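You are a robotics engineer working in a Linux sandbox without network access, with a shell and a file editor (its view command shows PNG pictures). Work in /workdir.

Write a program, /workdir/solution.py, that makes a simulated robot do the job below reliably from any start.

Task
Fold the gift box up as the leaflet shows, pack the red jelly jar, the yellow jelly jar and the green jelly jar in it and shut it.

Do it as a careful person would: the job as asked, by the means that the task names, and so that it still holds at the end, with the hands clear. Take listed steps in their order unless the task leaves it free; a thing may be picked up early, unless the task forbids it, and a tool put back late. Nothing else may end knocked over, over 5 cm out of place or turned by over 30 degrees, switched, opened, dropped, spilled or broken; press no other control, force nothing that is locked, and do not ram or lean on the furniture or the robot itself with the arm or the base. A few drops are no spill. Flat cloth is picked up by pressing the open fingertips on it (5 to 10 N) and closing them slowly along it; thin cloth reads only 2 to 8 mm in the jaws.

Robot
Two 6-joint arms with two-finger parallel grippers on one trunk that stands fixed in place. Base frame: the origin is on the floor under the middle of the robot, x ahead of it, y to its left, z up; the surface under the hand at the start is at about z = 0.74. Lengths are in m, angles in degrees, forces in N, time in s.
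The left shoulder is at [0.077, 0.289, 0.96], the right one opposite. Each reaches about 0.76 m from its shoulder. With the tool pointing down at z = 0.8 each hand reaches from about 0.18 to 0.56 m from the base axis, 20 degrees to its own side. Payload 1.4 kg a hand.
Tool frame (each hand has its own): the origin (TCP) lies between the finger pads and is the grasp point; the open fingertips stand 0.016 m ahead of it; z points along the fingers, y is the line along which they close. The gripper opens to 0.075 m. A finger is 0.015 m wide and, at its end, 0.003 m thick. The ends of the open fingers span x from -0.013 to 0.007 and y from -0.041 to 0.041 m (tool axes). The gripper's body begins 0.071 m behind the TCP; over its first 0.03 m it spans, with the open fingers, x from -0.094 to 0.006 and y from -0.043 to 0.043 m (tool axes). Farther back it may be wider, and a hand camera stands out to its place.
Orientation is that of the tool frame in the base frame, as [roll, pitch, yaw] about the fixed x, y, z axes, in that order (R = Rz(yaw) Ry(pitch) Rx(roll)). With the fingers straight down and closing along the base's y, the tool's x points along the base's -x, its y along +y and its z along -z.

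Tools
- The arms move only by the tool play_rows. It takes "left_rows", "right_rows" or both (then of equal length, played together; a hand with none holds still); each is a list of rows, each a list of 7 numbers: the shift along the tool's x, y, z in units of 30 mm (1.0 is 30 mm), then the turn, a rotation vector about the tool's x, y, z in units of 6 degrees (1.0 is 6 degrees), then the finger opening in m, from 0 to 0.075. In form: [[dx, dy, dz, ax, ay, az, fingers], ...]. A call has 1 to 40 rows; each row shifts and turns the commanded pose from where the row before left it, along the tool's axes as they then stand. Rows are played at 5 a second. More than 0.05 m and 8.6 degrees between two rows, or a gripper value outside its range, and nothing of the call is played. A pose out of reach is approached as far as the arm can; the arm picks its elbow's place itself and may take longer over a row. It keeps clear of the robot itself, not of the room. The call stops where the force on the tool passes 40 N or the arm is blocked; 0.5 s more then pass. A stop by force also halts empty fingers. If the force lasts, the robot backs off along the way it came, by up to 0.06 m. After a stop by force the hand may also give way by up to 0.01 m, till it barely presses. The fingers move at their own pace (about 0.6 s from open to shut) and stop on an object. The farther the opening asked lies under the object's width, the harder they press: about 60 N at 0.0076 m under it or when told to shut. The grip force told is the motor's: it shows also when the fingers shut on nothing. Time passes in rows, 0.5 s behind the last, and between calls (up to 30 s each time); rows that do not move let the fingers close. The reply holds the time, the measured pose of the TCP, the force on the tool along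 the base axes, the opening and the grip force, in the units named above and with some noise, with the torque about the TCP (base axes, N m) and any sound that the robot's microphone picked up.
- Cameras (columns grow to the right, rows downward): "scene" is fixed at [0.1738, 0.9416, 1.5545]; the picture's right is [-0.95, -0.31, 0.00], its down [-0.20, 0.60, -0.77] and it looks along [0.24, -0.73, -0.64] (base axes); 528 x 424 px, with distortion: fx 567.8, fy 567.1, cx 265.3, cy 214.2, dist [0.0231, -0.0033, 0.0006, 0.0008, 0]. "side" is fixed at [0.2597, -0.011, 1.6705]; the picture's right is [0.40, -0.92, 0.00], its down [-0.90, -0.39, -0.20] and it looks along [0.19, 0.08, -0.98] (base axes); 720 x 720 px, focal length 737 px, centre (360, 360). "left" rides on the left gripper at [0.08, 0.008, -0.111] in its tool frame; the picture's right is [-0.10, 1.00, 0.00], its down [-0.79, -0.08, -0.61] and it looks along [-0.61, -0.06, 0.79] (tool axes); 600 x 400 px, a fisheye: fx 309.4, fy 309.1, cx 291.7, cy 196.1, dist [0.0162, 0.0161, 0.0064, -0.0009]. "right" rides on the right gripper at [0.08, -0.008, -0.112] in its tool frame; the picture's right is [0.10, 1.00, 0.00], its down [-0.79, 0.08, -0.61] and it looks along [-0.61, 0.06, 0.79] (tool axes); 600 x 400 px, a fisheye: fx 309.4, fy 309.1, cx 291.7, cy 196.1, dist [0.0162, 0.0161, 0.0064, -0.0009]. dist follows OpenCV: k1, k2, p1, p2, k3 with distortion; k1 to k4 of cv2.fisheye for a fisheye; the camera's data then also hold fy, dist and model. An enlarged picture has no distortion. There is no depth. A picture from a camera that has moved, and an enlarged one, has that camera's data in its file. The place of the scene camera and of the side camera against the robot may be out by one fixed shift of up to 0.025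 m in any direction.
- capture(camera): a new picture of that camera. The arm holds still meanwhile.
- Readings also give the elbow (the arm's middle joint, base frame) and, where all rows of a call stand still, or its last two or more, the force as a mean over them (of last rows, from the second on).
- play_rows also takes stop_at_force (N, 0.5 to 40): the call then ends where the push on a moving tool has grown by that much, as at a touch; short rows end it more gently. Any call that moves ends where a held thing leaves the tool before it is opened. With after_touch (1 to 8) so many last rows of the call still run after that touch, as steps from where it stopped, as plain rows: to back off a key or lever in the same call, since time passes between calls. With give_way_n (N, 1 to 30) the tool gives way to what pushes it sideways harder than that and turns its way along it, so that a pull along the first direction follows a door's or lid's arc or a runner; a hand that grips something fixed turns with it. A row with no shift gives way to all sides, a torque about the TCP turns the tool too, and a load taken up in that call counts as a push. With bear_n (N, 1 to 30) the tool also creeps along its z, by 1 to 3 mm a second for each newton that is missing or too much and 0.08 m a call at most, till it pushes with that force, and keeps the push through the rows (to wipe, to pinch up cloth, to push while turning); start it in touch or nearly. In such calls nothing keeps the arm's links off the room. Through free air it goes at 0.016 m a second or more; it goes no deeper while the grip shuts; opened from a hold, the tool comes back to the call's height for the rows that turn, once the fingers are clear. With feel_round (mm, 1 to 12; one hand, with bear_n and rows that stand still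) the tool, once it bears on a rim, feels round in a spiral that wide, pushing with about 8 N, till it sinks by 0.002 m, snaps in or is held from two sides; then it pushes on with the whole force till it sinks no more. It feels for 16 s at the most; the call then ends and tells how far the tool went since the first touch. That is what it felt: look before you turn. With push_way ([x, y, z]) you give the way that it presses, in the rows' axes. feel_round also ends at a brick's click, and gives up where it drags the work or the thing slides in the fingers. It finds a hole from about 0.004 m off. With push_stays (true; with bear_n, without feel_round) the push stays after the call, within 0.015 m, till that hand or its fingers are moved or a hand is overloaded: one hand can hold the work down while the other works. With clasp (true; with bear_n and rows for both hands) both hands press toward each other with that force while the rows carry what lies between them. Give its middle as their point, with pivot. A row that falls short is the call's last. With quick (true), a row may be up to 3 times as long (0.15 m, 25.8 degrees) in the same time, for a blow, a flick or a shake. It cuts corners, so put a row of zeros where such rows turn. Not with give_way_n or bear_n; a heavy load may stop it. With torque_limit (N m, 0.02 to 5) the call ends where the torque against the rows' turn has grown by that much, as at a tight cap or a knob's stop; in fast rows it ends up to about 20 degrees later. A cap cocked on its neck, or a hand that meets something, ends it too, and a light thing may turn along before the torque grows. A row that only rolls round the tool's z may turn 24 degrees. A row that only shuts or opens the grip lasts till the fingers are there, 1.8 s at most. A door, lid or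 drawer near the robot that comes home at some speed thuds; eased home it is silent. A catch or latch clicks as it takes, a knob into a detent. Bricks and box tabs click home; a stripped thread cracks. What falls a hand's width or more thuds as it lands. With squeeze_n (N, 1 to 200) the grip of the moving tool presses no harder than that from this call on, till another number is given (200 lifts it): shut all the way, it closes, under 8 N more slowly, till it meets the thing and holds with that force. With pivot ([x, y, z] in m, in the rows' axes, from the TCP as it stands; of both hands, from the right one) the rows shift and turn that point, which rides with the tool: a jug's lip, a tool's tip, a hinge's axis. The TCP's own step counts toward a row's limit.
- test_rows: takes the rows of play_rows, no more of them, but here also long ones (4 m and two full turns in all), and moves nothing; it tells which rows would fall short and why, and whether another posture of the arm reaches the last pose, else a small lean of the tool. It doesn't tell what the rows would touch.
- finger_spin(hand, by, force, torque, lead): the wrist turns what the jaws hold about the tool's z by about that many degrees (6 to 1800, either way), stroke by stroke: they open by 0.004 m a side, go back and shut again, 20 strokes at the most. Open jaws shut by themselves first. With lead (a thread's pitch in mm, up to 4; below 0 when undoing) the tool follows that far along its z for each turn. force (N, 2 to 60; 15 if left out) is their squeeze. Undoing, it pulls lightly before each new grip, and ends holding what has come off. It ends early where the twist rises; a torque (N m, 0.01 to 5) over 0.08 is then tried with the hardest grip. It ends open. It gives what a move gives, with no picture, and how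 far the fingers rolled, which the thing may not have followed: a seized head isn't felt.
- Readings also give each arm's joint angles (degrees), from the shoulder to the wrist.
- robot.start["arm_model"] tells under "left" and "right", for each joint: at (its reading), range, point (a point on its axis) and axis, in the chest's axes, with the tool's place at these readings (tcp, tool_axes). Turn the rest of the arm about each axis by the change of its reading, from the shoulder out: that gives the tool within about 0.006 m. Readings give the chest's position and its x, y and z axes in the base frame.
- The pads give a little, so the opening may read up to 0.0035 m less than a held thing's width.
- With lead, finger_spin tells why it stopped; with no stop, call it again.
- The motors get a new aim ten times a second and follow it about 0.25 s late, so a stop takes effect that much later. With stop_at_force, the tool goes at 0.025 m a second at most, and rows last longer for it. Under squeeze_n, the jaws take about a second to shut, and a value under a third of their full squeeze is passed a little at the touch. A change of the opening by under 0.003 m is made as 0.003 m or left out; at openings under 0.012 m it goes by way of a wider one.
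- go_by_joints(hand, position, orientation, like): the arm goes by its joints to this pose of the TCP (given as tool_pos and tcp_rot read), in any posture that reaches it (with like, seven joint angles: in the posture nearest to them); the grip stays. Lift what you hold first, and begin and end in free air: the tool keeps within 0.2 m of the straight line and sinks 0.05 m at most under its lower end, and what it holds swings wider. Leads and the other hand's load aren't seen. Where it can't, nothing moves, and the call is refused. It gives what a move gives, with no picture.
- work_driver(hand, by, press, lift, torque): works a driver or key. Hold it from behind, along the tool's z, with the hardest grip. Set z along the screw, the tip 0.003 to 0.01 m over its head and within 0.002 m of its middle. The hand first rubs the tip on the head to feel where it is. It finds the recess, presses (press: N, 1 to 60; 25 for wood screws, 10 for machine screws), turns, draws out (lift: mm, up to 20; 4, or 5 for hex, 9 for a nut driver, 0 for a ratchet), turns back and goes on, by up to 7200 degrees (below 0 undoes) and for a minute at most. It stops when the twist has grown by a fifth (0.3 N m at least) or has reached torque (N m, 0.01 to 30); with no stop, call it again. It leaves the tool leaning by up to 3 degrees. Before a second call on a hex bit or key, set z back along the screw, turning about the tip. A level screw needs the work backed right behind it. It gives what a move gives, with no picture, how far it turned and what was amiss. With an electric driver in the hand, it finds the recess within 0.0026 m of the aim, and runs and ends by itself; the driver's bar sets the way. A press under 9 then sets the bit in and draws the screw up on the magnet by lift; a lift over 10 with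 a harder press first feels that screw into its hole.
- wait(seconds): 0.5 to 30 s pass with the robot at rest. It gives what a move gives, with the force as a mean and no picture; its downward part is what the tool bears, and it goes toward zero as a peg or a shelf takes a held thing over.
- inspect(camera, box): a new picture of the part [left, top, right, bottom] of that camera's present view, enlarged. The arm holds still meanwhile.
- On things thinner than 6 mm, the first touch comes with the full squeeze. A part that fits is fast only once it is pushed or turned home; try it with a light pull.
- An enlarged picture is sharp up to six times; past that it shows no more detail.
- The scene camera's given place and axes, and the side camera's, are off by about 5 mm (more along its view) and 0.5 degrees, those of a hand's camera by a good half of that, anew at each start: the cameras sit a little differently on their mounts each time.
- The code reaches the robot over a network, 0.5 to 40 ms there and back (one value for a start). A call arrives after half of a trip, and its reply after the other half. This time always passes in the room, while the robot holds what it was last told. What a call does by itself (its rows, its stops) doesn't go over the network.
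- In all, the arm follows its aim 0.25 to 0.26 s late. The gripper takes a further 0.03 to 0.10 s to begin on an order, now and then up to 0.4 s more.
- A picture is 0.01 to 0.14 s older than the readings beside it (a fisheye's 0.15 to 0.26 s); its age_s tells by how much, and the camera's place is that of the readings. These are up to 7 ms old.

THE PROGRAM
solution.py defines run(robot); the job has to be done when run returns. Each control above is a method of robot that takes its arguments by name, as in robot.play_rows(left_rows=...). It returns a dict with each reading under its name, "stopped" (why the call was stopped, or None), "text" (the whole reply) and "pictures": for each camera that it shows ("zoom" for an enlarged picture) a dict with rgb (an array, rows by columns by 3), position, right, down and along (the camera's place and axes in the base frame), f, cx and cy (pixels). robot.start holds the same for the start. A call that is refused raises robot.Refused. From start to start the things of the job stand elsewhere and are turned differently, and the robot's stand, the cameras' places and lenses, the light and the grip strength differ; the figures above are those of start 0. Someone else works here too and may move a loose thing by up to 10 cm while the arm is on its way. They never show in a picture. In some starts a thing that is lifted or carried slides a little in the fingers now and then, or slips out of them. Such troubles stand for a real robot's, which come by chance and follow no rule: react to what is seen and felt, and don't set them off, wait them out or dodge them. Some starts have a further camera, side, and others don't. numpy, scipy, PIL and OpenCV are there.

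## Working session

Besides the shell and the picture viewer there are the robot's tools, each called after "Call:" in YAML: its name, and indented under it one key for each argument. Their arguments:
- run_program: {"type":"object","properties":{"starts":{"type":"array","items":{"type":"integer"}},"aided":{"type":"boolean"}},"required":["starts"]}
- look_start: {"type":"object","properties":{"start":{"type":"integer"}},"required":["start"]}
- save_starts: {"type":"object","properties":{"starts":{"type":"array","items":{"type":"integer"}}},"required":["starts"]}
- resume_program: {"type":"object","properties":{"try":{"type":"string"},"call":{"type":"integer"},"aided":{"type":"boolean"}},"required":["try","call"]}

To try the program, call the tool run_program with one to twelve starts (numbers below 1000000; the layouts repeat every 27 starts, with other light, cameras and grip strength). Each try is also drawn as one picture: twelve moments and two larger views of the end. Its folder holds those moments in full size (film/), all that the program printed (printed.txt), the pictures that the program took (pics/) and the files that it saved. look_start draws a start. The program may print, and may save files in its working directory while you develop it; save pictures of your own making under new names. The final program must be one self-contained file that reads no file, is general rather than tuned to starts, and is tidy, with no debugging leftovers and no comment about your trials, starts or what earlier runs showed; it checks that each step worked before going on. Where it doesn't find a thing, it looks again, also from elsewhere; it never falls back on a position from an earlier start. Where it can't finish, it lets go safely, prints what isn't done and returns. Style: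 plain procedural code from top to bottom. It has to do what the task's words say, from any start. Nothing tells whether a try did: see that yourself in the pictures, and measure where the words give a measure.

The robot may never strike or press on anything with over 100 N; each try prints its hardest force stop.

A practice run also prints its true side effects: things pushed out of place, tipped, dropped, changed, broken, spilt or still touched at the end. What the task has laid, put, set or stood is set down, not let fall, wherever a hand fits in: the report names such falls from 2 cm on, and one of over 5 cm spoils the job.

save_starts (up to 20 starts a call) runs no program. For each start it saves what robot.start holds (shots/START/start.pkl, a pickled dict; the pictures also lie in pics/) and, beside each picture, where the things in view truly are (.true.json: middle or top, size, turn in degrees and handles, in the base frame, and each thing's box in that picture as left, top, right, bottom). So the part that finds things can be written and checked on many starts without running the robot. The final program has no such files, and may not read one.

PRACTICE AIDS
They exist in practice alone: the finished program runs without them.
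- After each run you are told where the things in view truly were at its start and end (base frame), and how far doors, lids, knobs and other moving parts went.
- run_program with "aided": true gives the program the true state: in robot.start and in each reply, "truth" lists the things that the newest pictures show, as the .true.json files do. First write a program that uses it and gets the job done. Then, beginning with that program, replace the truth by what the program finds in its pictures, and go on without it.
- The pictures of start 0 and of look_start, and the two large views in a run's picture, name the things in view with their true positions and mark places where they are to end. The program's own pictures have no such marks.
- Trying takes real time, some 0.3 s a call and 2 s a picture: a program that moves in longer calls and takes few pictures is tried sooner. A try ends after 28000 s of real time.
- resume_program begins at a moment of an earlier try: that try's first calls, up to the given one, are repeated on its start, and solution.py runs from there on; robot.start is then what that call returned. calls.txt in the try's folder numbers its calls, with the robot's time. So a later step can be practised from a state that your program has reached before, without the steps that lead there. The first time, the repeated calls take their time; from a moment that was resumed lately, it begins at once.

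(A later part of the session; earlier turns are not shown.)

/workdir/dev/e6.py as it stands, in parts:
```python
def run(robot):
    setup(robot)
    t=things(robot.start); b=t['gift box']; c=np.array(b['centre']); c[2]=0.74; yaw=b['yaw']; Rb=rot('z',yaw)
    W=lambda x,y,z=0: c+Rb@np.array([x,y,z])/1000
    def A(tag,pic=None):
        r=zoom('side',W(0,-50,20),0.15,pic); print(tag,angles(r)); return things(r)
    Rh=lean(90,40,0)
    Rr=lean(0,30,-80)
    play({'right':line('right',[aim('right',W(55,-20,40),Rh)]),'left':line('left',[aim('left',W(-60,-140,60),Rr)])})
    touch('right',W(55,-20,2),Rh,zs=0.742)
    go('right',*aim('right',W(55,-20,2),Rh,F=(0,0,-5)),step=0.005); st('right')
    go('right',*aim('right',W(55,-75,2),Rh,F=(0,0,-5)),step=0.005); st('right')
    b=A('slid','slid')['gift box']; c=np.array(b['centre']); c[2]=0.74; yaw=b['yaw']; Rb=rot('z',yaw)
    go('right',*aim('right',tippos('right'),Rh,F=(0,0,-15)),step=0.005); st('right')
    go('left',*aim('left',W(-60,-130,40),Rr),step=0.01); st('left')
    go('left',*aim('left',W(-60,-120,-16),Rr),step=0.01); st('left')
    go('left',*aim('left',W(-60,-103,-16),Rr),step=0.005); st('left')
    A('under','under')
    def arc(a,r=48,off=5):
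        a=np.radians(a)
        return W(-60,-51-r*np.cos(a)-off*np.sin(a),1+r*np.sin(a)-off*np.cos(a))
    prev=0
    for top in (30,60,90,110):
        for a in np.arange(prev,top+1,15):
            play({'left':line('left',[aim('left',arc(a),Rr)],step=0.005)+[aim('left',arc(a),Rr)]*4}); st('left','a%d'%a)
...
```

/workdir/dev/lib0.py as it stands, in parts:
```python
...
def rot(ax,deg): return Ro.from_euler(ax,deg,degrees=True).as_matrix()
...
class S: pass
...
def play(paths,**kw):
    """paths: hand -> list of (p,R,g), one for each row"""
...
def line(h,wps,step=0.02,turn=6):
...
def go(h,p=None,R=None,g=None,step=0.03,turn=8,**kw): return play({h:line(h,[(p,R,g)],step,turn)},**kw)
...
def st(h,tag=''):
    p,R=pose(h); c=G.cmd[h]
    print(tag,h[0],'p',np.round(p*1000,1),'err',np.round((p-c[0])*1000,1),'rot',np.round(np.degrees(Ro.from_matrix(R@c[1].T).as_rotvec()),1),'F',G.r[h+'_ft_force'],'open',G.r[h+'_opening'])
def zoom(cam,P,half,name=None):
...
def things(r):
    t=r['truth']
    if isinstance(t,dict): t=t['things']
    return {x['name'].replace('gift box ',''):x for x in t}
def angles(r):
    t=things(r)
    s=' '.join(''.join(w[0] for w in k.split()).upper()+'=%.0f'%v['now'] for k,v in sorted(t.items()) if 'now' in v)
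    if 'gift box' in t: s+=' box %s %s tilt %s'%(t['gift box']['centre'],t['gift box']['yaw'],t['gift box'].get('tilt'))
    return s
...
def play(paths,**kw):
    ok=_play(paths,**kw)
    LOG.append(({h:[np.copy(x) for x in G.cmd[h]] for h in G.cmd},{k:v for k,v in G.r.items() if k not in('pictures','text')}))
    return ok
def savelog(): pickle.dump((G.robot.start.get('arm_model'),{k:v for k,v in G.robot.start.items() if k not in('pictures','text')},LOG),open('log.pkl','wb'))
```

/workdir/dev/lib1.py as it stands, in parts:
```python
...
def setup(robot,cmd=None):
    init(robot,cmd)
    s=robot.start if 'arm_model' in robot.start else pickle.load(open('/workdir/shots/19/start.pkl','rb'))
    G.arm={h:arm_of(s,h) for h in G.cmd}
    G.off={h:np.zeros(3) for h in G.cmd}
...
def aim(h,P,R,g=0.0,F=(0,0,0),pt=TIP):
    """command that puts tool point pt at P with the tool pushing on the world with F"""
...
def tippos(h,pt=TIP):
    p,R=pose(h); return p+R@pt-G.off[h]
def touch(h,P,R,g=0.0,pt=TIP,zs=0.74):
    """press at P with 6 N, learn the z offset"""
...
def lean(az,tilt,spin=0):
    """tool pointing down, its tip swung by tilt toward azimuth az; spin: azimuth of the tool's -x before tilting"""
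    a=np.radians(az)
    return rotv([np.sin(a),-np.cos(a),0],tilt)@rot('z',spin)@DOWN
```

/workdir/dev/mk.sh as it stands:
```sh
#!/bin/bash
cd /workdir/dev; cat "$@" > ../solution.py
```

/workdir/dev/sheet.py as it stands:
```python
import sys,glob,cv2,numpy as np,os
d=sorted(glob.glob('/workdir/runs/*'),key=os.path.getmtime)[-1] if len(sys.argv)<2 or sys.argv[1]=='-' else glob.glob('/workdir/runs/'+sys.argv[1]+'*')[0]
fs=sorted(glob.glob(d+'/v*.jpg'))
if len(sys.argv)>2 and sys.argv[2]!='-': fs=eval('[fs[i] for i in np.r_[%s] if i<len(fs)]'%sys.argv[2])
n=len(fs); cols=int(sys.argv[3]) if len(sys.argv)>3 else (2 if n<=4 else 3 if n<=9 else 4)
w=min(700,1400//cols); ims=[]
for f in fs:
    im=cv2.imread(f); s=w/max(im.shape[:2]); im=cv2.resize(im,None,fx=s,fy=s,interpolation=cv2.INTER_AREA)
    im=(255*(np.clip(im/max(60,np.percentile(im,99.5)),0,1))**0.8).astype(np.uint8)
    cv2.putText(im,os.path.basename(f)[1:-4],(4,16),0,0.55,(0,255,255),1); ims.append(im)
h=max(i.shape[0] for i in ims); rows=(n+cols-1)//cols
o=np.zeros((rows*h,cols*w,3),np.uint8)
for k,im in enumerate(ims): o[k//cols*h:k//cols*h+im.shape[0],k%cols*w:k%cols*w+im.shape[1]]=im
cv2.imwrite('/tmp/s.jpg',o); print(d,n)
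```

Call:
run_program:
  starts: [19]
  aided: true

```text
start 19: the program ran to its end; ended at 97 s after 56 calls; force stops 0; side effects: gift is still touched; picture: runs/018_start19/film.png
truly, at the start (base frame, m): gift box middle [0.478, 0.036, 0.741], turned -84.0 degrees; red jelly jar middle [0.467, -0.251, 0.761], turned 82.0 degrees; gift box inside top [0.482, 0.036, 0.742], turned -84.0 degrees; yellow jelly jar middle [0.615, -0.329, 0.761], turned 88.0 degrees; green jelly jar middle [0.62, -0.232, 0.761], turned -156.0 degrees; gift box front wall middle [0.399, 0.027, 0.741], turned to 0.0 degrees (shut 90.0, open 0.0); gift box left front ear middle [0.389, 0.138, 0.741], turned to -0.0 degrees (shut 90.0, open 0.0); gift box right inner wall middle [0.497, -0.145, 0.741], turned to -0.0 degrees (shut 90.0, open 0.0); gift box right front ear middle [0.411, -0.083, 0.741], turned to -0.0 degrees (shut 90.0, open 0.0); gift box right wall top middle [0.493, -0.115, 0.741], turned to -0.0 degrees (shut 90.0, open 0.0); gift box right outer wall middle [0.49, -0.084, 0.741], turned to -0.0 degrees (shut 90.0, open 0.0); gift box left outer wall middle [0.466, 0.155, 0.741], turned to -0.0 degrees (shut 90.0, open 0.0); gift box left wall top middle [0.462, 0.186, 0.741], turned to -0.0 degrees (shut 90.0, open 0.0); gift box left inner wall middle [0.459, 0.216, 0.741], turned to -0.0 degrees (shut 90.0, open 0.0); gift box right back ear middle [0.567, -0.066, 0.741], turned to 0.0 degrees (shut 90.0, open 0.0); gift box back wall middle [0.558, 0.044, 0.741], turned to -0.0 degrees (shut 90.0, open 0.0)
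truly, at the end (base frame, m): gift box middle [0.444, 0.033, 0.741], turned -89.0 degrees; red jelly jar middle [0.467, -0.251, 0.761], turned 82.0 degrees; gift box inside top [0.448, 0.033, 0.742], turned -89.0 degrees; yellow jelly jar middle [0.615, -0.329, 0.761], turned 88.0 degrees; green jelly jar middle [0.62, -0.232, 0.761], turned -156.0 degrees; gift box right outer wall middle [0.445, -0.087, 0.741], turned to 0.0 degrees (shut 90.0, open 0.0); gift box right front ear middle [0.367, -0.078, 0.742], turned to 0.4 degrees (shut 90.0, open 0.0); gift box front wall middle [0.364, 0.032, 0.742], turned to 1.3 degrees (shut 90.0, open 0.0); gift box right wall top middle [0.445, -0.118, 0.741], turned to -0.0 degrees (shut 90.0, open 0.0); gift box left front ear middle [0.364, 0.143, 0.742], turned to 0.2 degrees (shut 90.0, open 0.0); gift box right back ear middle [0.523, -0.077, 0.741], turned to 0.0 degrees (shut 90.0, open 0.0); gift box right inner wall middle [0.446, -0.149, 0.741], turned to -0.0 degrees (shut 90.0, open 0.0); gift box left outer wall middle [0.442, 0.153, 0.741], turned to 0.0 degrees (shut 90.0, open 0.0); gift box back wall middle [0.524, 0.034, 0.741], turned to -0.0 degrees (shut 90.0, open 0.0); gift box left wall top middle [0.442, 0.185, 0.741], turned to -0.0 degrees (shut 90.0, open 0.0); gift box left inner wall middle [0.442, 0.215, 0.741], turned to -0.0 degrees (shut 90.0, open 0.0)
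truly, parts that move: gift box front wall turns from 90 (shut) to 0 (open) degrees: 0 at the start, -0.2 to 12.8 on the way, 1.3 at the end; gift box left front ear turns from 90 (shut) to 0 (open) degrees: -0 at the start, -0 to 0.2 on the way, 0.2 at the end; gift box right inner wall turns from 90 (shut) to 0 (open) degrees: -0 at the start, -0 to -0 on the way, -0 at the end; gift box right front ear turns from 90 (shut) to 0 (open) degrees: -0 at the start, -0 to 0.4 on the way, 0.4 at the end; gift box right wall top turns from 90 (shut) to 0 (open) degrees: -0 at the start, -0 to -0 on the way, -0 at the end; gift box right outer wall turns from 90 (shut) to 0 (open) degrees: -0 at the start, -0 to -0 on the way, 0 at the end; gift box left outer wall turns from 90 (shut) to 0 (open) degrees: -0 at the start, -0 to 0.1 on the way, 0 at the end; gift box left wall top turns from 90 (shut) to 0 (open) degrees: -0 at the start, -0 to -0 on the way, -0 at the end
4  0.6  0.1] F [-0.4, -0.6, -0.9] open 0.0
at 30 BW=-0 FW=0 LFE=0 LIW=-0 LOW=0 LWT=-0 RBE=0 RFE=0 RIW=-0 ROW=0 RWT=0 box [0.439, 0.035, 0.741] -87.0 tilt 0
rel 30 BW=0 FW=-0 LFE=0 LIW=-0 LOW=0 LWT=-0 RBE=0 RFE=0 RIW=-0 ROW=0 RWT=0 box [0.441, 0.034, 0.741] -88.0 tilt 0
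rel+5 BW=-0 FW=-0 LFE=0 LIW=-0 LOW=0 LWT=-0 RBE=0 RFE=0 RIW=-0 ROW=0 RWT=-0 box [0.442, 0.034, 0.741] -88.0 tilt 0
a15 l p [330.   90.3 762.1] err [ 0.7  0.5 -0.4] rot [ 0.5 -0.1 -0.1] F [-0.6, -0.2, -1.2] open 0.0
a30 l p [332.7  90.5 772.9] err [-0.2  0.6 -1.6] rot [ 0.2 -0.   0.2] F [0.2, -1.2, -0.7] open 0.0
a45 l p [339.8  90.9 784.2] err [ 0.3  0.6 -1.1] rot [0.2 0.  0.3] F [-0.4, -0.3, -1.1] open 0.0
a60 l p [348.9  91.  793.1] err [ 0.3  0.2 -0.8] rot [0.1 0.  0.3] F [-0.1, 0.5, -0.7] open 0.0
at 60 BW=-0 FW=0 LFE=0 LIW=-0 LOW=0 LWT=-0 RBE=0 RFE=0 RIW=-0 ROW=0 RWT=-0 box [0.442, 0.034, 0.741] -88.0 tilt 0
rel 60 BW=-0 FW=-0 LFE=0 LIW=-0 LOW=0 LWT=-0 RBE=0 RFE=0 RIW=-0 ROW=0 RWT=-0 box [0.444, 0.033, 0.741] -89.0 tilt 0
rel+5 BW=-0 FW=-0 LFE=0 LIW=-0 LOW=0 LWT=-0 RBE=0 RFE=0 RIW=-0 ROW=0 RWT=-0 box [0.444, 0.033, 0.741] -89.0 tilt 0
a45 l p [339.8  90.4 785. ] err [ 0.3  0.1 -0.3] rot [0.2 0.  0.3] F [-0.1, -0.3, -0.4] open 0.0
a60 l p [348.4  90.7 793.2] err [-0.2 -0.1 -0.7] rot [ 0.1 -0.1  0.3] F [-0.4, -1.3, -1.3] open 0.0
a75 l p [359.4  90.5 800. ] err [-0.3 -0.8  0.1] rot [ 0.1 -0.1  0.3] F [0.0, -0.1, -0.3] open 0.0
a90 l p [371.7  91.2 804.5] err [-0.2 -0.8  1.6] rot [-0.1 -0.2  0.3] F [-0.7, 0.2, 0.6] open 0.0
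at 90 BW=-0 FW=0 LFE=0 LIW=-0 LOW=0 LWT=-0 RBE=0 RFE=0 RIW=-0 ROW=0 RWT=-0 box [0.444, 0.033, 0.741] -89.0 tilt 0
rel 90 BW=-0 FW=0 LFE=0 LIW=-0 LOW=0 LWT=-0 RBE=0 RFE=0 RIW=-0 ROW=0 RWT=-0 box [0.444, 0.033, 0.741] -89.0 tilt 0
rel+5 BW=-0 FW=0 LFE=0 LIW=-0 LOW=0 LWT=-0 RBE=0 RFE=0 RIW=-0 ROW=0 RWT=-0 box [0.444, 0.033, 0.741] -89.0 tilt 0
a75 l p [358.8  90.5 800.1] err [-0.9 -0.8  0.2] rot [ 0.1 -0.1  0.3] F [-0.1, 0.0, -0.2] open 0.0
a90 l p [372.4  91.3 803.3] err [ 0.5 -0.7  0.4] rot [ 0.  -0.2  0.3] F [-0.7, 0.8, -0.2] open 0.0
a105 l p [385.1  92.1 803. ] err [ 0.6 -0.5  0.5] rot [-0.  -0.1  0.3] F [0.1, 0.6, 0.0] open 0.0
at 110 BW=-0 FW=0 LFE=0 LIW=-0 LOW=0 LWT=-0 RBE=0 RFE=0 RIW=-0 ROW=0 RWT=-0 box [0.444, 0.033, 0.741] -89.0 tilt 0
rel 110 BW=-0 FW=0 LFE=0 LIW=-0 LOW=0 LWT=-0 RBE=0 RFE=0 RIW=-0 ROW=0 RWT=-0 box [0.444, 0.033, 0.741] -89.0 tilt 0
rel+5 BW=-0 FW=0 LFE=0 LIW=-0 LOW=0 LWT=-0 RBE=0 RFE=0 RIW=-0 ROW=0 RWT=-0 box [0.444, 0.033, 0.741] -89.0 tilt 0
```

```bash
cd /workdir; d=$(ls -dt runs/* | head -1); cat $d/printed.txt | cut -c1-170; python3 dev/sheet.py - - 4
```

```text
touch right off [ 0.      0.     -0.0055] [0.0, -0.6, 4.7]
 r p [463.7 -29.6 748. ] err [0.5 7.3 7.4] rot [3.  0.3 0.2] F [-0.4, 0.4, 3.5] open 0.0
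 r p [417.5 -36.7 747.8] err [8.9 6.  6.5] rot [ 2.5 -1.6 -0.3] F [2.7, 1.2, 3.8] open 0.0
slid BW=-0 FW=0 LFE=0 LOW=0 LWT=0 RBE=0 RFE=0 RIW=-0 RLW=0 ROW=0 RWT=0 box [0.439, 0.035, 0.741] -87.0 tilt 0
 r p [419.  -38.8 745.4] err [ 3.1 16.2 19.5] rot [ 6.5  0.8 -0.3] F [-0.4, -0.5, 13.5] open 0.0
 l p [296.8  87.1 794.6] err [-1.2 -1.   0.7] rot [ 0.1  0.5 -0.2] F [1.2, 1.0, 0.3] open 0.0
 l p [306.4  89.8 738.9] err [-1.6  1.2  1. ] rot [0.1 0.1 0.3] F [-1.0, -0.7, 1.1] open 0.0
 l p [324.   92.1 738.8] err [-1.   2.6  0.9] rot [0.3 0.1 0.3] F [-0.4, 0.6, 0.4] open 0.0
under BW=-0 FW=0 LFE=0 LIW=-0 LOW=0 LWT=0 RBE=0 RFE=0 RIW=-0 ROW=0 RWT=0 box [0.439, 0.035, 0.741] -87.0 tilt 0
a0 l p [325.7  91.6 747.3] err [-3.3  1.9 -2.6] rot [0.  0.9 0.2] F [-1.2, -0.4, -0.9] open 0.0
a15 l p [325.5  91.7 758.9] err [-3.8  1.9 -3.6] rot [0.2 1.4 0.2] F [-1.4, 0.6, -2.7] open 0.0
a30 l p [331.6  88.1 772.5] err [-1.3 -1.8 -2. ] rot [-0.4  0.6  0.1] F [-0.4, -0.6, -0.9] open 0.0
at 30 BW=-0 FW=0 LFE=0 LIW=-0 LOW=0 LWT=-0 RBE=0 RFE=0 RIW=-0 ROW=0 RWT=0 box [0.439, 0.035, 0.741] -87.0 tilt 0
rel 30 BW=0 FW=-0 LFE=0 LIW=-0 LOW=0 LWT=-0 RBE=0 RFE=0 RIW=-0 ROW=0 RWT=0 box [0.441, 0.034, 0.741] -88.0 tilt 0
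rel+5 BW=-0 FW=-0 LFE=0 LIW=-0 LOW=0 LWT=-0 RBE=0 RFE=0 RIW=-0 ROW=0 RWT=-0 box [0.442, 0.034, 0.741] -88.0 tilt 0
a15 l p [330.   90.3 762.1] err [ 0.7  0.5 -0.4] rot [ 0.5 -0.1 -0.1] F [-0.6, -0.2, -1.2] open 0.0
a30 l p [332.7  90.5 772.9] err [-0.2  0.6 -1.6] rot [ 0.2 -0.   0.2] F [0.2, -1.2, -0.7] open 0.0
a45 l p [339.8  90.9 784.2] err [ 0.3  0.6 -1.1] rot [0.2 0.  0.3] F [-0.4, -0.3, -1.1] open 0.0
a60 l p [348.9  91.  793.1] err [ 0.3  0.2 -0.8] rot [0.1 0.  0.3] F [-0.1, 0.5, -0.7] open 0.0
at 60 BW=-0 FW=0 LFE=0 LIW=-0 LOW=0 LWT=-0 RBE=0 RFE=0 RIW=-0 ROW=0 RWT=-0 box [0.442, 0.034, 0.741] -88.0 tilt 0
rel 60 BW=-0 FW=-0 LFE=0 LIW=-0 LOW=0 LWT=-0 RBE=0 RFE=0 RIW=-0 ROW=0 RWT=-0 box [0.444, 0.033, 0.741] -89.0 tilt 0
rel+5 BW=-0 FW=-0 LFE=0 LIW=-0 LOW=0 LWT=-0 RBE=0 RFE=0 RIW=-0 ROW=0 RWT=-0 box [0.444, 0.033, 0.741] -89.0 tilt 0
a45 l p [339.8  90.4 785. ] err [ 0.3  0.1 -0.3] rot [0.2 0.  0.3] F [-0.1, -0.3, -0.4] open 0.0
a60 l p [348.4  90.7 793.2] err [-0.2 -0.1 -0.7] rot [ 0.1 -0.1  0.3] F [-0.4, -1.3, -1.3] open 0.0
a75 l p [359.4  90.5 800. ] err [-0.3 -0.8  0.1] rot [ 0.1 -0.1  0.3] F [0.0, -0.1, -0.3] open 0.0
a90 l p [371.7  91.2 804.5] err [-0.2 -0.8  1.6] rot [-0.1 -0.2  0.3] F [-0.7, 0.2, 0.6] open 0.0
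at 90 BW=-0 FW=0 LFE=0 LIW=-0 LOW=0 LWT=-0 RBE=0 RFE=0 RIW=-0 ROW=0 RWT=-0 box [0.444, 0.033, 0.741] -89.0 tilt 0
rel 90 BW=-0 FW=0 LFE=0 LIW=-0 LOW=0 LWT=-0 RBE=0 RFE=0 RIW=-0 ROW=0 RWT=-0 box [0.444, 0.033, 0.741] -89.0 tilt 0
rel+5 BW=-0 FW=0 LFE=0 LIW=-0 LOW=0 LWT=-0 RBE=0 RFE=0 RIW=-0 ROW=0 RWT=-0 box [0.444, 0.033, 0.741] -89.0 tilt 0
a75 l p [358.8  90.5 800.1] err [-0.9 -0.8  0.2] rot [ 0.1 -0.1  0.3] F [-0.1, 0.0, -0.2] open 0.0
a90 l p [372.4  91.3 803.3] err [ 0.5 -0.7  0.4] rot [ 0.  -0.2  0.3] F [-0.7, 0.8, -0.2] open 0.0
a105 l p [385.1  92.1 803. ] err [ 0.6 -0.5  0.5] rot [-0.  -0.1  0.3] F [0.1, 0.6, 0.0] open 0.0
at 110 BW=-0 FW=0 LFE=0 LIW=-0 LOW=0 LWT=-0 RBE=0 RFE=0 RIW=-0 ROW=0 RWT=-0 box [0.444, 0.033, 0.741] -89.0 tilt 0
rel 110 BW=-0 FW=0 LFE=0 LIW=-0 LOW=0 LWT=-0 RBE=0 RFE=0 RIW=-0 ROW=0 RWT=-0 box [0.444, 0.033, 0.741] -89.0 tilt 0
rel+5 BW=-0 FW=0 LFE=0 LIW=-0 LOW=0 LWT=-0 RBE=0 RFE=0 RIW=-0 ROW=0 RWT=-0 box [0.444, 0.033, 0.741] -89.0 tilt 0
/workdir/runs/018_start19 10
```

```bash
cd /workdir; python3 - <<'EOF'
s=open('dev/e6.py').read()
s=s.replace("W(55,-75,2)","W(55,-98,2)").replace("W(55,","W(20,").replace("W(-60,-103,-16)","W(-60,-92,-20)").replace("W(-60,-120,-16)","W(-60,-120,-20)").replace("r=48,off=5","r=38,off=10").replace("W(-60,-140,60)","W(-80,-190,60)").replace("W(-60,","W(-70,")
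s=s.replace("Rr=lean(0,30,-80)","Rr=lean(0,35,-85)").replace("print(tag,angles(r))","print(tag,[w for w in angles(r).split() if not w.endswith(('=0','=-0'))])")
open('dev/e6.py','w').write(s)
EOF
dev/mk.sh lib0.py kin.py lib1.py e6.py
```

```text
(no output)
```

Call:
run_program:
  starts: [19]
  aided: true

```text
start 19: the program ran to its end; ended at 99 s after 56 calls; force stops 0; side effects: gift is still touched; picture: runs/019_start19/film.png
truly, at the start (base frame, m): gift box middle [0.478, 0.036, 0.741], turned -84.0 degrees; red jelly jar middle [0.467, -0.251, 0.761], turned 82.0 degrees; gift box inside top [0.482, 0.036, 0.742], turned -84.0 degrees; yellow jelly jar middle [0.615, -0.329, 0.761], turned 88.0 degrees; green jelly jar middle [0.62, -0.232, 0.761], turned -156.0 degrees; gift box front wall middle [0.399, 0.027, 0.741], turned to 0.0 degrees (shut 90.0, open 0.0); gift box left front ear middle [0.389, 0.138, 0.741], turned to -0.0 degrees (shut 90.0, open 0.0); gift box right inner wall middle [0.497, -0.145, 0.741], turned to -0.0 degrees (shut 90.0, open 0.0); gift box right front ear middle [0.411, -0.083, 0.741], turned to -0.0 degrees (shut 90.0, open 0.0); gift box right wall top middle [0.493, -0.115, 0.741], turned to -0.0 degrees (shut 90.0, open 0.0); gift box right outer wall middle [0.49, -0.084, 0.741], turned to -0.0 degrees (shut 90.0, open 0.0); gift box left outer wall middle [0.466, 0.155, 0.741], turned to -0.0 degrees (shut 90.0, open 0.0); gift box left wall top middle [0.462, 0.186, 0.741], turned to -0.0 degrees (shut 90.0, open 0.0); gift box left inner wall middle [0.459, 0.216, 0.741], turned to -0.0 degrees (shut 90.0, open 0.0); gift box right back ear middle [0.567, -0.066, 0.741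], turned to 0.0 degrees (shut 90.0, open 0.0); gift box back wall middle [0.558, 0.044, 0.741], turned to -0.0 degrees (shut 90.0, open 0.0)
truly, at the end (base frame, m): gift box middle [0.425, 0.032, 0.741], turned -90.0 degrees; red jelly jar middle [0.467, -0.251, 0.761], turned 82.0 degrees; gift box inside top [0.429, 0.032, 0.742], turned -90.0 degrees; yellow jelly jar middle [0.615, -0.329, 0.761], turned 88.0 degrees; green jelly jar middle [0.62, -0.232, 0.761], turned -156.0 degrees; gift box front wall middle [0.347, 0.032, 0.752], turned to 23.6 degrees (shut 90.0, open 0.0); gift box left front ear middle [0.349, 0.143, 0.752], turned to 0.0 degrees (shut 90.0, open 0.0); gift box right front ear middle [0.348, -0.078, 0.752], turned to 0.0 degrees (shut 90.0, open 0.0); gift box right outer wall middle [0.424, -0.088, 0.741], turned to 0.1 degrees (shut 90.0, open 0.0); gift box back wall middle [0.505, 0.032, 0.741], turned to -0.0 degrees (shut 90.0, open 0.0); gift box right wall top middle [0.424, -0.119, 0.741], turned to -0.0 degrees (shut 90.0, open 0.0); gift box left outer wall middle [0.425, 0.152, 0.741], turned to 0.0 degrees (shut 90.0, open 0.0); gift box right back ear middle [0.503, -0.079, 0.741], turned to 0.0 degrees (shut 90.0, open 0.0); gift box left wall top middle [0.425, 0.183, 0.741], turned to -0.0 degrees (shut 90.0, open 0.0); gift box right inner wall middle [0.424, -0.15, 0.741], turned to -0.0 degrees (shut 90.0, open 0.0); gift box left inner wall middle [0.425, 0.214, 0.741], turned to -0.0 degrees (shut 90.0, open 0.0)
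truly, parts that move: gift box front wall turns from 90 (shut) to 0 (open) degrees: 0 at the start, 0 to 51.5 on the way, 23.6 at the end; gift box left front ear turns from 90 (shut) to 0 (open) degrees: -0 at the start, -0 to -0 on the way, 0 at the end; gift box right inner wall turns from 90 (shut) to 0 (open) degrees: -0 at the start, -0 to -0 on the way, -0 at the end; gift box right front ear turns from 90 (shut) to 0 (open) degrees: -0 at the start, -0 to -0 on the way, 0 at the end; gift box right wall top turns from 90 (shut) to 0 (open) degrees: -0 at the start, -0 to -0 on the way, -0 at the end; gift box right outer wall turns from 90 (shut) to 0 (open) degrees: -0 at the start, -0 to 0.1 on the way, 0.1 at the end; gift box left outer wall turns from 90 (shut) to 0 (open) degrees: -0 at the start, -0 to 0.2 on the way, 0 at the end; gift box left wall top turns from 90 (shut) to 0 (open) degrees: -0 at the start, -0 to -0 on the way, -0 at the end
he left wrist leant on something, up to 12 N']
 l p [306.   99.1 731.6] err [-4.1  2.4 -1.5] rot [0.2 0.9 0.3] F [-3.5, 0.3, 1.3] open 0.0
under ['box', '[0.417,', '0.034,', '0.741]', '-86.0', 'tilt', '0']
a0 l p [307.   99.3 739.8] err [-6.1  2.3 -4.3] rot [-0.1  1.6  0.1] F [-3.4, 0.1, -2.2] open 0.0
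a15 l p [307.3  99.2 749.6] err [-4.5  2.3 -4.7] rot [-0.1  1.7  0.1] F [-1.3, 0.6, -2.6] open 0.0
a30 l p [307.3  99.  758.9] err [-5.9  2.  -5.5] rot [0.1 1.8 0.1] F [-1.3, 0.2, -3.5] open 0.0
at 30 ['FW=19', 'box', '[0.418,', '0.034,', '0.741]', '-86.0', 'tilt', '0']
rel 30 ['FW=4', 'box', '[0.42,', '0.033,', '0.741]', '-87.0', 'tilt', '0']
rel+5 ['FW=4', 'box', '[0.42,', '0.033,', '0.741]', '-87.0', 'tilt', '0']
a15 l p [309.3  97.5 751.2] err [-2.5  0.6 -3.1] rot [-0.  1. -0.] F [0.6, -1.0, -1.8] open 0.0
a30 l p [309.1  97.9 759.7] err [-4.1  0.9 -4.7] rot [-0.   1.3 -0.1] F [-0.3, -0.5, -2.3] open 0.0
a45 l p [312.3  98.4 768.6] err [-4.8  1.1 -5.3] rot [-0.4  1.6  0.2] F [-1.1, 1.0, -2.7] open 0.0
a60 l p [317.7  99.2 776.6] err [-5.7  1.3 -5.4] rot [-0.2  1.9  0.2] F [-3.3, -0.4, -1.4] open 0.0
at 60 ['FW=35', 'box', '[0.421,', '0.033,', '0.741]', '-88.0', 'tilt', '0']
rel 60 ['FW=11', 'box', '[0.421,', '0.033,', '0.741]', '-88.0', 'tilt', '0']
rel+5 ['FW=11', 'box', '[0.421,', '0.033,', '0.741]', '-88.0', 'tilt', '0']
a45 l p [315.1  97.8 770.6] err [-2.   0.5 -3.3] rot [-0.3  0.8  0.3] F [-0.2, 0.4, -2.2] open 0.0
a60 l p [319.2  98.  777.7] err [-4.2  0.1 -4.3] rot [-0.3  1.4  0.2] F [-1.3, -0.8, -1.9] open 0.0
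a75 l p [325.5  99.3 783.1] err [-6.   0.7 -5.1] rot [-0.1  1.8  0.2] F [-3.4, -0.2, -0.5] open 0.0
a90 l p [334.8 100.7 788. ] err [-6.2  1.3 -4.1] rot [0.  1.6 0.2] F [-2.9, -1.1, 0.6] open 0.0
at 90 ['FW=52', 'box', '[0.425,', '0.032,', '0.741]', '-90.0', 'tilt', '0']
rel 90 ['FW=24', 'box', '[0.425,', '0.032,', '0.741]', '-90.0', 'tilt', '0']
rel+5 ['FW=24', 'box', '[0.425,', '0.032,', '0.741]', '-90.0', 'tilt', '0']
a75 l p [331.   99.3 787.7] err [-0.5  0.7 -0.5] rot [-0.  -0.2  0.5] F [0.4, 0.3, -1.1] open 0.0
a90 l p [341.1  99.6 791.3] err [ 0.1  0.2 -0.8] rot [-0.  -0.2  0.5] F [-0.8, 0.2, -1.0] open 0.0
a105 l p [352.2 100.6 793.1] err [ 1.1  0.3 -0.3] rot [-0.  -0.3  0.5] F [-1.2, 0.5, -0.1] open 0.0
at 110 ['FW=24', 'box', '[0.425,', '0.032,', '0.741]', '-90.0', 'tilt', '0']
rel 110 ['FW=24', 'box', '[0.425,', '0.032,', '0.741]', '-90.0', 'tilt', '0']
rel+5 ['FW=24', 'box', '[0.425,', '0.032,', '0.741]', '-90.0', 'tilt', '0']
```

```bash
cd /workdir; d=$(ls -dt runs/* | head -1); head -24 $d/printed.txt | cut -c1-170; python3 dev/sheet.py - - 4
```

```text
touch right off [ 0.      0.     -0.0054] [-1.3, -1.8, 5.1]
 r p [459.9   5.  747.8] err [0.6 7.4 7.5] rot [ 2.8 -0.1  0.2] F [0.7, 1.3, 4.0] open 0.0
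 r p [389.4  -5.1 747.7] err [7.6 5.5 6.4] rot [ 2.1 -1.4 -0.3] F [1.4, 0.3, 2.2] open 0.0
slid ['box', '[0.417,', '0.035,', '0.741]', '-85.0', 'tilt', '0']
 r p [390.8  -7.5 745.2] err [ 3.9 17.  19.7] rot [ 6.2  0.5 -0. ] F [-1.0, -1.6, 13.1] open 0.0
 l p [271.2  93.3 793.4] err [-1.  -0.1  0.3] rot [-0.1  0.4  0.2] F [-0.1, 0.3, 0.5] open 0.0
   ! ['the left wrist leant on something, up to 15 N']
 l p [284.4  90.7 736.4] err [ 2.2 -3.6  3.3] rot [-1.3 -0.5  0.5] F [-0.1, 0.7, 2.0] open 0.0
   ! ['the left wrist leant on something, up to 12 N']
 l p [306.   99.1 731.6] err [-4.1  2.4 -1.5] rot [0.2 0.9 0.3] F [-3.5, 0.3, 1.3] open 0.0
under ['box', '[0.417,', '0.034,', '0.741]', '-86.0', 'tilt', '0']
a0 l p [307.   99.3 739.8] err [-6.1  2.3 -4.3] rot [-0.1  1.6  0.1] F [-3.4, 0.1, -2.2] open 0.0
a15 l p [307.3  99.2 749.6] err [-4.5  2.3 -4.7] rot [-0.1  1.7  0.1] F [-1.3, 0.6, -2.6] open 0.0
a30 l p [307.3  99.  758.9] err [-5.9  2.  -5.5] rot [0.1 1.8 0.1] F [-1.3, 0.2, -3.5] open 0.0
at 30 ['FW=19', 'box', '[0.418,', '0.034,', '0.741]', '-86.0', 'tilt', '0']
rel 30 ['FW=4', 'box', '[0.42,', '0.033,', '0.741]', '-87.0', 'tilt', '0']
rel+5 ['FW=4', 'box', '[0.42,', '0.033,', '0.741]', '-87.0', 'tilt', '0']
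a15 l p [309.3  97.5 751.2] err [-2.5  0.6 -3.1] rot [-0.  1. -0.] F [0.6, -1.0, -1.8] open 0.0
a30 l p [309.1  97.9 759.7] err [-4.1  0.9 -4.7] rot [-0.   1.3 -0.1] F [-0.3, -0.5, -2.3] open 0.0
a45 l p [312.3  98.4 768.6] err [-4.8  1.1 -5.3] rot [-0.4  1.6  0.2] F [-1.1, 1.0, -2.7] open 0.0
a60 l p [317.7  99.2 776.6] err [-5.7  1.3 -5.4] rot [-0.2  1.9  0.2] F [-3.3, -0.4, -1.4] open 0.0
at 60 ['FW=35', 'box', '[0.421,', '0.033,', '0.741]', '-88.0', 'tilt', '0']
rel 60 ['FW=11', 'box', '[0.421,', '0.033,', '0.741]', '-88.0', 'tilt', '0']
rel+5 ['FW=11', 'box', '[0.421,', '0.033,', '0.741]', '-88.0', 'tilt', '0']
/workdir/runs/019_start19 10
```

```bash
cd /workdir; cat > dev/e6.py <<'EOF'
def run(robot):
    setup(robot)
    B=S()
    def upd(t):
        b=t['gift box']; B.c=np.array(b['centre']); B.c[2]=0.74; B.R=rot('z',b['yaw'])
    upd(things(robot.start))
    W=lambda x,y,z=0: B.c+B.R@np.array([x,y,z])/1000
    def A(tag,pic=None):
        r=zoom('side',W(0,-50,20),0.15,pic); t=things(r); print(tag,[w for w in angles(r).split() if not w.endswith(('=0','=-0'))],t.get('front wall',{}).get('now')); upd(t); return t
    Rh=lean(90,40,0)
    Rr=lean(0,25,-85)
    play({'right':line('right',[aim('right',W(20,-20,40),Rh)]),'left':line('left',[aim('left',W(-80,-190,60),Rr)])})
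    touch('right',W(20,-20,2),Rh,zs=0.742)
    go('right',*aim('right',W(20,-20,2),Rh,F=(0,0,-5)),step=0.005)
    go('right',*aim('right',W(20,-98,2),Rh,F=(0,0,-5)),step=0.005)
    A('slid')
    go('right',*aim('right',tippos('right'),Rh,F=(0,0,-15)),step=0.005); st('right')
    go('left',*aim('left',W(-70,-130,40),Rr),step=0.01)
    go('left',*aim('left',W(-70,-120,-20),Rr),step=0.01)
    go('left',*aim('left',W(-70,-92,-20),Rr),step=0.005)
    def arc(a,r=36,off=6,f=3):
        a=np.radians(a)
        return aim('left',W(-70,-51-r*np.cos(a)-off*np.sin(a),1+r*np.sin(a)-off*np.cos(a)),Rr,F=B.R@[0,f*np.sin(a),f*np.cos(a)])
    play({'left':[arc(a) for a in np.arange(-15,71,5)]}); A('at','at')
    go('left',*arc(10,50),step=0.005); A('rel')
    go('right',*aim('right',W(20,-20,20),Rh),step=0.01)
    Rh=lean(135,40,45)
    go('right',*aim('right',W(40,30,20),Rh),step=0.01)
    go('right',*aim('right',W(40,30,2),Rh,F=(0,0,-3)),step=0.005)
    go('right',*aim('right',W(40,30,2),Rh,F=(0,0,-20)),step=0.005)
    prev=20
    for top in (75,90,105,120,135,150,165,180):
        play({'left':line('left',[arc(prev,44,3)],step=0.008)+[arc(a,44,3) for a in np.arange(prev,top+1,5)]+[arc(top,44,3)]*4}); st('left')
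        A('at %d'%top,'at%d'%top)
        play({'left':[arc(a,44,3,0) for a in np.arange(top,top-71,-5) if a>15]}); prev=max(20,top-70)
        A('rel %d'%top)
    robot.wait(seconds=20); A('rel+20')
    savelog()
EOF
dev/mk.sh lib0.py kin.py lib1.py e6.py
```

```text
(no output)
```

Call:
run_program:
  starts: [19]
  aided: true

```text
start 19: the program crashed; ended at 31 s after 23 calls; force stops 0; side effects: none; picture: runs/020_start19/film.png
truly, at the start (base frame, m): gift box middle [0.478, 0.036, 0.741], turned -84.0 degrees; red jelly jar middle [0.467, -0.251, 0.761], turned 82.0 degrees; gift box inside top [0.482, 0.036, 0.742], turned -84.0 degrees; yellow jelly jar middle [0.615, -0.329, 0.761], turned 88.0 degrees; green jelly jar middle [0.62, -0.232, 0.761], turned -156.0 degrees; gift box front wall middle [0.399, 0.027, 0.741], turned to 0.0 degrees (shut 90.0, open 0.0); gift box left front ear middle [0.389, 0.138, 0.741], turned to -0.0 degrees (shut 90.0, open 0.0); gift box right inner wall middle [0.497, -0.145, 0.741], turned to -0.0 degrees (shut 90.0, open 0.0); gift box right front ear middle [0.411, -0.083, 0.741], turned to -0.0 degrees (shut 90.0, open 0.0); gift box right wall top middle [0.493, -0.115, 0.741], turned to -0.0 degrees (shut 90.0, open 0.0); gift box right outer wall middle [0.49, -0.084, 0.741], turned to -0.0 degrees (shut 90.0, open 0.0); gift box left outer wall middle [0.466, 0.155, 0.741], turned to -0.0 degrees (shut 90.0, open 0.0); gift box left wall top middle [0.462, 0.186, 0.741], turned to -0.0 degrees (shut 90.0, open 0.0); gift box left inner wall middle [0.459, 0.216, 0.741], turned to -0.0 degrees (shut 90.0, open 0.0); gift box right back ear middle [0.567, -0.066, 0.741],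 turned to 0.0 degrees (shut 90.0, open 0.0); gift box back wall middle [0.558, 0.044, 0.741], turned to -0.0 degrees (shut 90.0, open 0.0)
truly, at the end (base frame, m): gift box middle [0.422, 0.032, 0.741], turned -88.0 degrees; red jelly jar middle [0.467, -0.251, 0.761], turned 82.0 degrees; gift box inside top [0.426, 0.032, 0.742], turned -88.0 degrees; yellow jelly jar middle [0.615, -0.329, 0.761], turned 88.0 degrees; green jelly jar middle [0.62, -0.232, 0.761], turned -156.0 degrees; gift box left front ear middle [0.342, 0.14, 0.752], turned to 0.0 degrees (shut 90.0, open 0.0); gift box back wall middle [0.502, 0.034, 0.741], turned to -0.0 degrees (shut 90.0, open 0.0); gift box front wall middle [0.345, 0.03, 0.753], turned to 24.4 degrees (shut 90.0, open 0.0); gift box right back ear middle [0.503, -0.076, 0.741], turned to 0.2 degrees (shut 90.0, open 0.0); gift box right outer wall middle [0.425, -0.088, 0.741], turned to 0.0 degrees (shut 90.0, open 0.0); gift box left outer wall middle [0.418, 0.152, 0.741], turned to 0.0 degrees (shut 90.0, open 0.0); gift box lid middle [0.581, 0.037, 0.741], turned to 0.0 degrees (shut 90.0, open 0.0); gift box right wall top middle [0.426, -0.119, 0.741], turned to -0.0 degrees (shut 90.0, open 0.0); gift box right front ear middle [0.349, -0.081, 0.752], turned to 0.1 degrees (shut 90.0, open 0.0); gift box left wall top middle [0.417, 0.183, 0.741], turned to 0.0 degrees (shut 90.0, open 0.0); gift box right lid wing middle [0.585, -0.067, 0.741], turned to 0.1 degrees (shut 90.0, open 0.0)
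truly, parts that move: gift box front wall turns from 90 (shut) to 0 (open) degrees: 0 at the start, -0.1 to 54.3 on the way, 24.4 at the end; gift box left front ear turns from 90 (shut) to 0 (open) degrees: -0 at the start, -0 to -0 on the way, 0 at the end; gift box right inner wall turns from 90 (shut) to 0 (open) degrees: -0 at the start, -0 to -0 on the way, -0 at the end; gift box right front ear turns from 90 (shut) to 0 (open) degrees: -0 at the start, -0 to 0.1 on the way, 0.1 at the end; gift box right wall top turns from 90 (shut) to 0 (open) degrees: -0 at the start, -0 to -0 on the way, -0 at the end; gift box right outer wall turns from 90 (shut) to 0 (open) degrees: -0 at the start, -0 to 0.1 on the way, 0 at the end; gift box left outer wall turns from 90 (shut) to 0 (open) degrees: -0 at the start, -0 to 0.1 on the way, 0 at the end; gift box left wall top turns from 90 (shut) to 0 (open) degrees: -0 at the start, -0 to -0 on the way, 0 at the end
touch right off [ 0.      0.     -0.0057] [-0.9, -3.5, 5.2]
slid ['box', '[0.416,', '0.035,', '0.741]', '-85.0', 'tilt', '0'] 0.1
 r p [391.4  -6.6 744.9] err [ 3.7 17.3 19.7] rot [6.4 0.6 0.1] F [-0.4, -1.7, 12.6] open 0.0
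at ['FW=54', 'box', '[0.421,', '0.033,', '0.741]', '-88.0', 'tilt', '0'] 54.3
rel ['FW=25', 'box', '[0.421,', '0.033,', '0.741]', '-88.0', 'tilt', '0'] 24.7
UNREACHABLE right [ 0.4524 -0.0059  0.7543] 0.036172127084684216 [ 25.6188  92.2859   7.5382  88.      52.6649 -24.4156]
   ! ["right hand out of reach, approached as far as the arm can: row 5 (row 5: the arm can't take that pose from this posture; short by 0.008 m and 6.0 degrees)"]
clamped
```

```bash
cd /workdir; d=$(ls -dt runs/* | head -1); head -14 $d/printed.txt | cut -c1-170; python3 dev/sheet.py - - 4
```

```text
touch right off [ 0.      0.     -0.0057] [-0.9, -3.5, 5.2]
slid ['box', '[0.416,', '0.035,', '0.741]', '-85.0', 'tilt', '0'] 0.1
 r p [391.4  -6.6 744.9] err [ 3.7 17.3 19.7] rot [6.4 0.6 0.1] F [-0.4, -1.7, 12.6] open 0.0
at ['FW=54', 'box', '[0.421,', '0.033,', '0.741]', '-88.0', 'tilt', '0'] 54.3
rel ['FW=25', 'box', '[0.421,', '0.033,', '0.741]', '-88.0', 'tilt', '0'] 24.7
UNREACHABLE right [ 0.4524 -0.0059  0.7543] 0.036172127084684216 [ 25.6188  92.2859   7.5382  88.      52.6649 -24.4156]
   ! ["right hand out of reach, approached as far as the arm can: row 5 (row 5: the arm can't take that pose from this posture; short by 0.008 m and 6.0 degrees)"]
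clamped
/workdir/runs/020_start19 1
```

```bash
cd /workdir; sed -i 's/Rh=lean(135,40,45)/Rh=lean(100,45,0)/; s/W(40,30,/W(75,25,/g' dev/e6.py; dev/mk.sh lib0.py kin.py lib1.py e6.py
```

```text
(no output)
```

Call:
run_program:
  starts: [19]
  aided: true

```text
start 19: the program ran to its end; ended at 125 s after 60 calls; force stops 0; side effects: gift is still touched; gift front is still touched; picture: runs/021_start19/film.png
truly, at the start (base frame, m): gift box middle [0.478, 0.036, 0.741], turned -84.0 degrees; red jelly jar middle [0.467, -0.251, 0.761], turned 82.0 degrees; gift box inside top [0.482, 0.036, 0.742], turned -84.0 degrees; yellow jelly jar middle [0.615, -0.329, 0.761], turned 88.0 degrees; green jelly jar middle [0.62, -0.232, 0.761], turned -156.0 degrees; gift box front wall middle [0.399, 0.027, 0.741], turned to 0.0 degrees (shut 90.0, open 0.0); gift box left front ear middle [0.389, 0.138, 0.741], turned to -0.0 degrees (shut 90.0, open 0.0); gift box right inner wall middle [0.497, -0.145, 0.741], turned to -0.0 degrees (shut 90.0, open 0.0); gift box right front ear middle [0.411, -0.083, 0.741], turned to -0.0 degrees (shut 90.0, open 0.0); gift box right wall top middle [0.493, -0.115, 0.741], turned to -0.0 degrees (shut 90.0, open 0.0); gift box right outer wall middle [0.49, -0.084, 0.741], turned to -0.0 degrees (shut 90.0, open 0.0); gift box left outer wall middle [0.466, 0.155, 0.741], turned to -0.0 degrees (shut 90.0, open 0.0); gift box left wall top middle [0.462, 0.186, 0.741], turned to -0.0 degrees (shut 90.0, open 0.0); gift box left inner wall middle [0.459, 0.216, 0.741], turned to -0.0 degrees (shut 90.0, open 0.0); gift box right back ear middle [0.567, -0.066, 0.741], turned to 0.0 degrees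 (shut 90.0, open 0.0); gift box back wall middle [0.558, 0.044, 0.741], turned to -0.0 degrees (shut 90.0, open 0.0)
truly, at the end (base frame, m): gift box middle [0.426, 0.033, 0.741], turned -91.0 degrees; red jelly jar middle [0.467, -0.251, 0.761], turned 82.0 degrees; gift box inside top [0.43, 0.033, 0.742], turned -91.0 degrees; yellow jelly jar middle [0.615, -0.329, 0.761], turned 88.0 degrees; green jelly jar middle [0.62, -0.232, 0.761], turned -156.0 degrees; gift box right outer wall middle [0.425, -0.087, 0.741], turned to 0.0 degrees (shut 90.0, open 0.0); gift box left front ear middle [0.371, 0.14, 0.771], turned to -35.6 degrees (shut 90.0, open 0.0); gift box right back ear middle [0.503, -0.079, 0.741], turned to 0.1 degrees (shut 90.0, open 0.0); gift box front wall middle [0.382, 0.033, 0.769], turned to 103.2 degrees (shut 90.0, open 0.0); gift box right wall top middle [0.424, -0.119, 0.741], turned to -0.0 degrees (shut 90.0, open 0.0); gift box right front ear middle [0.368, -0.073, 0.771], turned to -35.6 degrees (shut 90.0, open 0.0); gift box left outer wall middle [0.428, 0.153, 0.741], turned to 0.0 degrees (shut 90.0, open 0.0); gift box right inner wall middle [0.424, -0.149, 0.741], turned to -0.0 degrees (shut 90.0, open 0.0); gift box back wall middle [0.507, 0.032, 0.741], turned to 0.0 degrees (shut 90.0, open 0.0); gift box left wall top middle [0.428, 0.184, 0.741], turned to -0.0 degrees (shut 90.0, open 0.0); gift box right lid wing middle [0.585, -0.074, 0.741], turned to 0.1 degrees (shut 90.0, open 0.0)
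truly, parts that move: gift box front wall turns from 90 (shut) to 0 (open) degrees: 0 at the start, -0.1 to 162.5 on the way, 103.2 at the end; gift box left front ear turns from 90 (shut) to 0 (open) degrees: -0 at the start, -72.4 to -0 on the way, -35.6 at the end; gift box right inner wall turns from 90 (shut) to 0 (open) degrees: -0 at the start, -0 to -0 on the way, -0 at the end; gift box right front ear turns from 90 (shut) to 0 (open) degrees: -0 at the start, -72.4 to 0.1 on the way, -35.6 at the end; gift box right wall top turns from 90 (shut) to 0 (open) degrees: -0 at the start, -0 to -0 on the way, -0 at the end; gift box right outer wall turns from 90 (shut) to 0 (open) degrees: -0 at the start, -0 to 0.2 on the way, 0 at the end; gift box left outer wall turns from 90 (shut) to 0 (open) degrees: -0 at the start, -0 to -0 on the way, 0 at the end; gift box left wall top turns from 90 (shut) to 0 (open) degrees: -0 at the start, -0 to -0 on the way, -0 at the end
1] F [0.2, 0.7, 11.9] open 0.0
at ['FW=53', 'box', '[0.424,', '0.033,', '0.741]', '-89.0', 'tilt', '0'] 53.3
rel ['FW=24', 'box', '[0.424,', '0.033,', '0.741]', '-90.0', 'tilt', '0'] 23.9
 l p [354.9 102.5 798. ] err [-5.6  2.2 -3.7] rot [-0.2  1.6  0.4] F [-1.8, 0.9, -1.3] open 0.0
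at 75 ['FW=73', 'box', '[0.426,', '0.032,', '0.741]', '-90.0', 'tilt', '0'] 72.8
rel 75 ['FW=36', 'box', '[0.426,', '0.032,', '0.741]', '-90.0', 'tilt', '0'] 36.0
 l p [367.6 100.9 800.4] err [-5.7  1.7 -3. ] rot [0.1 1.4 0.3] F [-3.1, 1.3, 0.9] open 0.0
at 90 ['FW=86', 'box', '[0.426,', '0.032,', '0.741]', '-90.0', 'tilt', '0'] 86.4
rel 90 ['FW=44', 'box', '[0.426,', '0.032,', '0.741]', '-91.0', 'tilt', '0'] 43.6
 l p [380.7 101.7 799.3] err [-4.3  1.8 -2.5] rot [0.1 1.1 0.2] F [-1.9, 0.1, 0.2] open 0.0
at 105 ['FW=101', 'box', '[0.426,', '0.032,', '0.741]', '-91.0', 'tilt', '0'] 100.7
rel 105 ['FW=52', 'box', '[0.426,', '0.032,', '0.741]', '-91.0', 'tilt', '0'] 51.7
 l p [391.7 102.2 794.7] err [-2.6  2.1 -2.3] rot [0.3 0.7 0.2] F [-2.2, 0.9, 0.7] open 0.0
at 120 ['FW=114', 'box', '[0.426,', '0.032,', '0.741]', '-91.0', 'tilt', '0'] 113.6
rel 120 ['FW=60', 'box', '[0.426,', '0.032,', '0.741]', '-91.0', 'tilt', '0'] 59.6
 l p [399.6 101.9 788.9] err [-2.2  1.5 -0.5] rot [0.1 0.2 0.5] F [-3.1, 0.3, 0.7] open 0.0
at 135 ['FW=125', 'box', '[0.426,', '0.032,', '0.741]', '-91.0', 'tilt', '0'] 124.8
rel 135 ['FW=68', 'box', '[0.426,', '0.032,', '0.741]', '-91.0', 'tilt', '0'] 67.5
 l p [408.1 101.4 780.3] err [1.1 0.4 0.9] rot [ 0.1 -0.5  0.4] F [-1.9, 0.1, 2.3] open 0.0
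at 150 ['FW=138', 'LFE=-2', 'RFE=-2', 'box', '[0.426,', '0.032,', '0.741]', '-91.0', 'tilt', '0'] 138.5
rel 150 ['FW=76', 'LFE=-1', 'RFE=-1', 'box', '[0.426,', '0.032,', '0.741]', '-91.0', 'tilt', '0'] 75.9
 l p [413.4 101.  771.8] err [ 3.9 -0.7  4.1] rot [ 0.4 -1.8  0.4] F [-2.9, -1.1, 7.6] open 0.0
at 165 ['FW=149', 'LFE=-27', 'RFE=-27', 'box', '[0.426,', '0.033,', '0.741]', '-91.0', 'tilt', '0'] 149.3
rel 165 ['FW=89', 'LFE=-10', 'RFE=-10', 'box', '[0.426,', '0.033,', '0.741]', '-91.0', 'tilt', '0'] 89.4
 l p [415.5 102.9 761.2] err [ 6.2 -0.5  5.9] rot [ 0.5 -2.3  0.4] F [-3.3, -0.4, 9.5] open 0.0
at 180 ['FW=162', 'LFE=-72', 'RFE=-72', 'box', '[0.426,', '0.033,', '0.741]', '-91.0', 'tilt', '0'] 162.5
rel 180 ['FW=104', 'LFE=-36', 'RFE=-36', 'box', '[0.426,', '0.033,', '0.741]', '-91.0', 'tilt', '0'] 104.0
rel+20 ['FW=103', 'LFE=-36', 'RFE=-36', 'box', '[0.426,', '0.033,', '0.741]', '-91.0', 'tilt', '0'] 103.2
```

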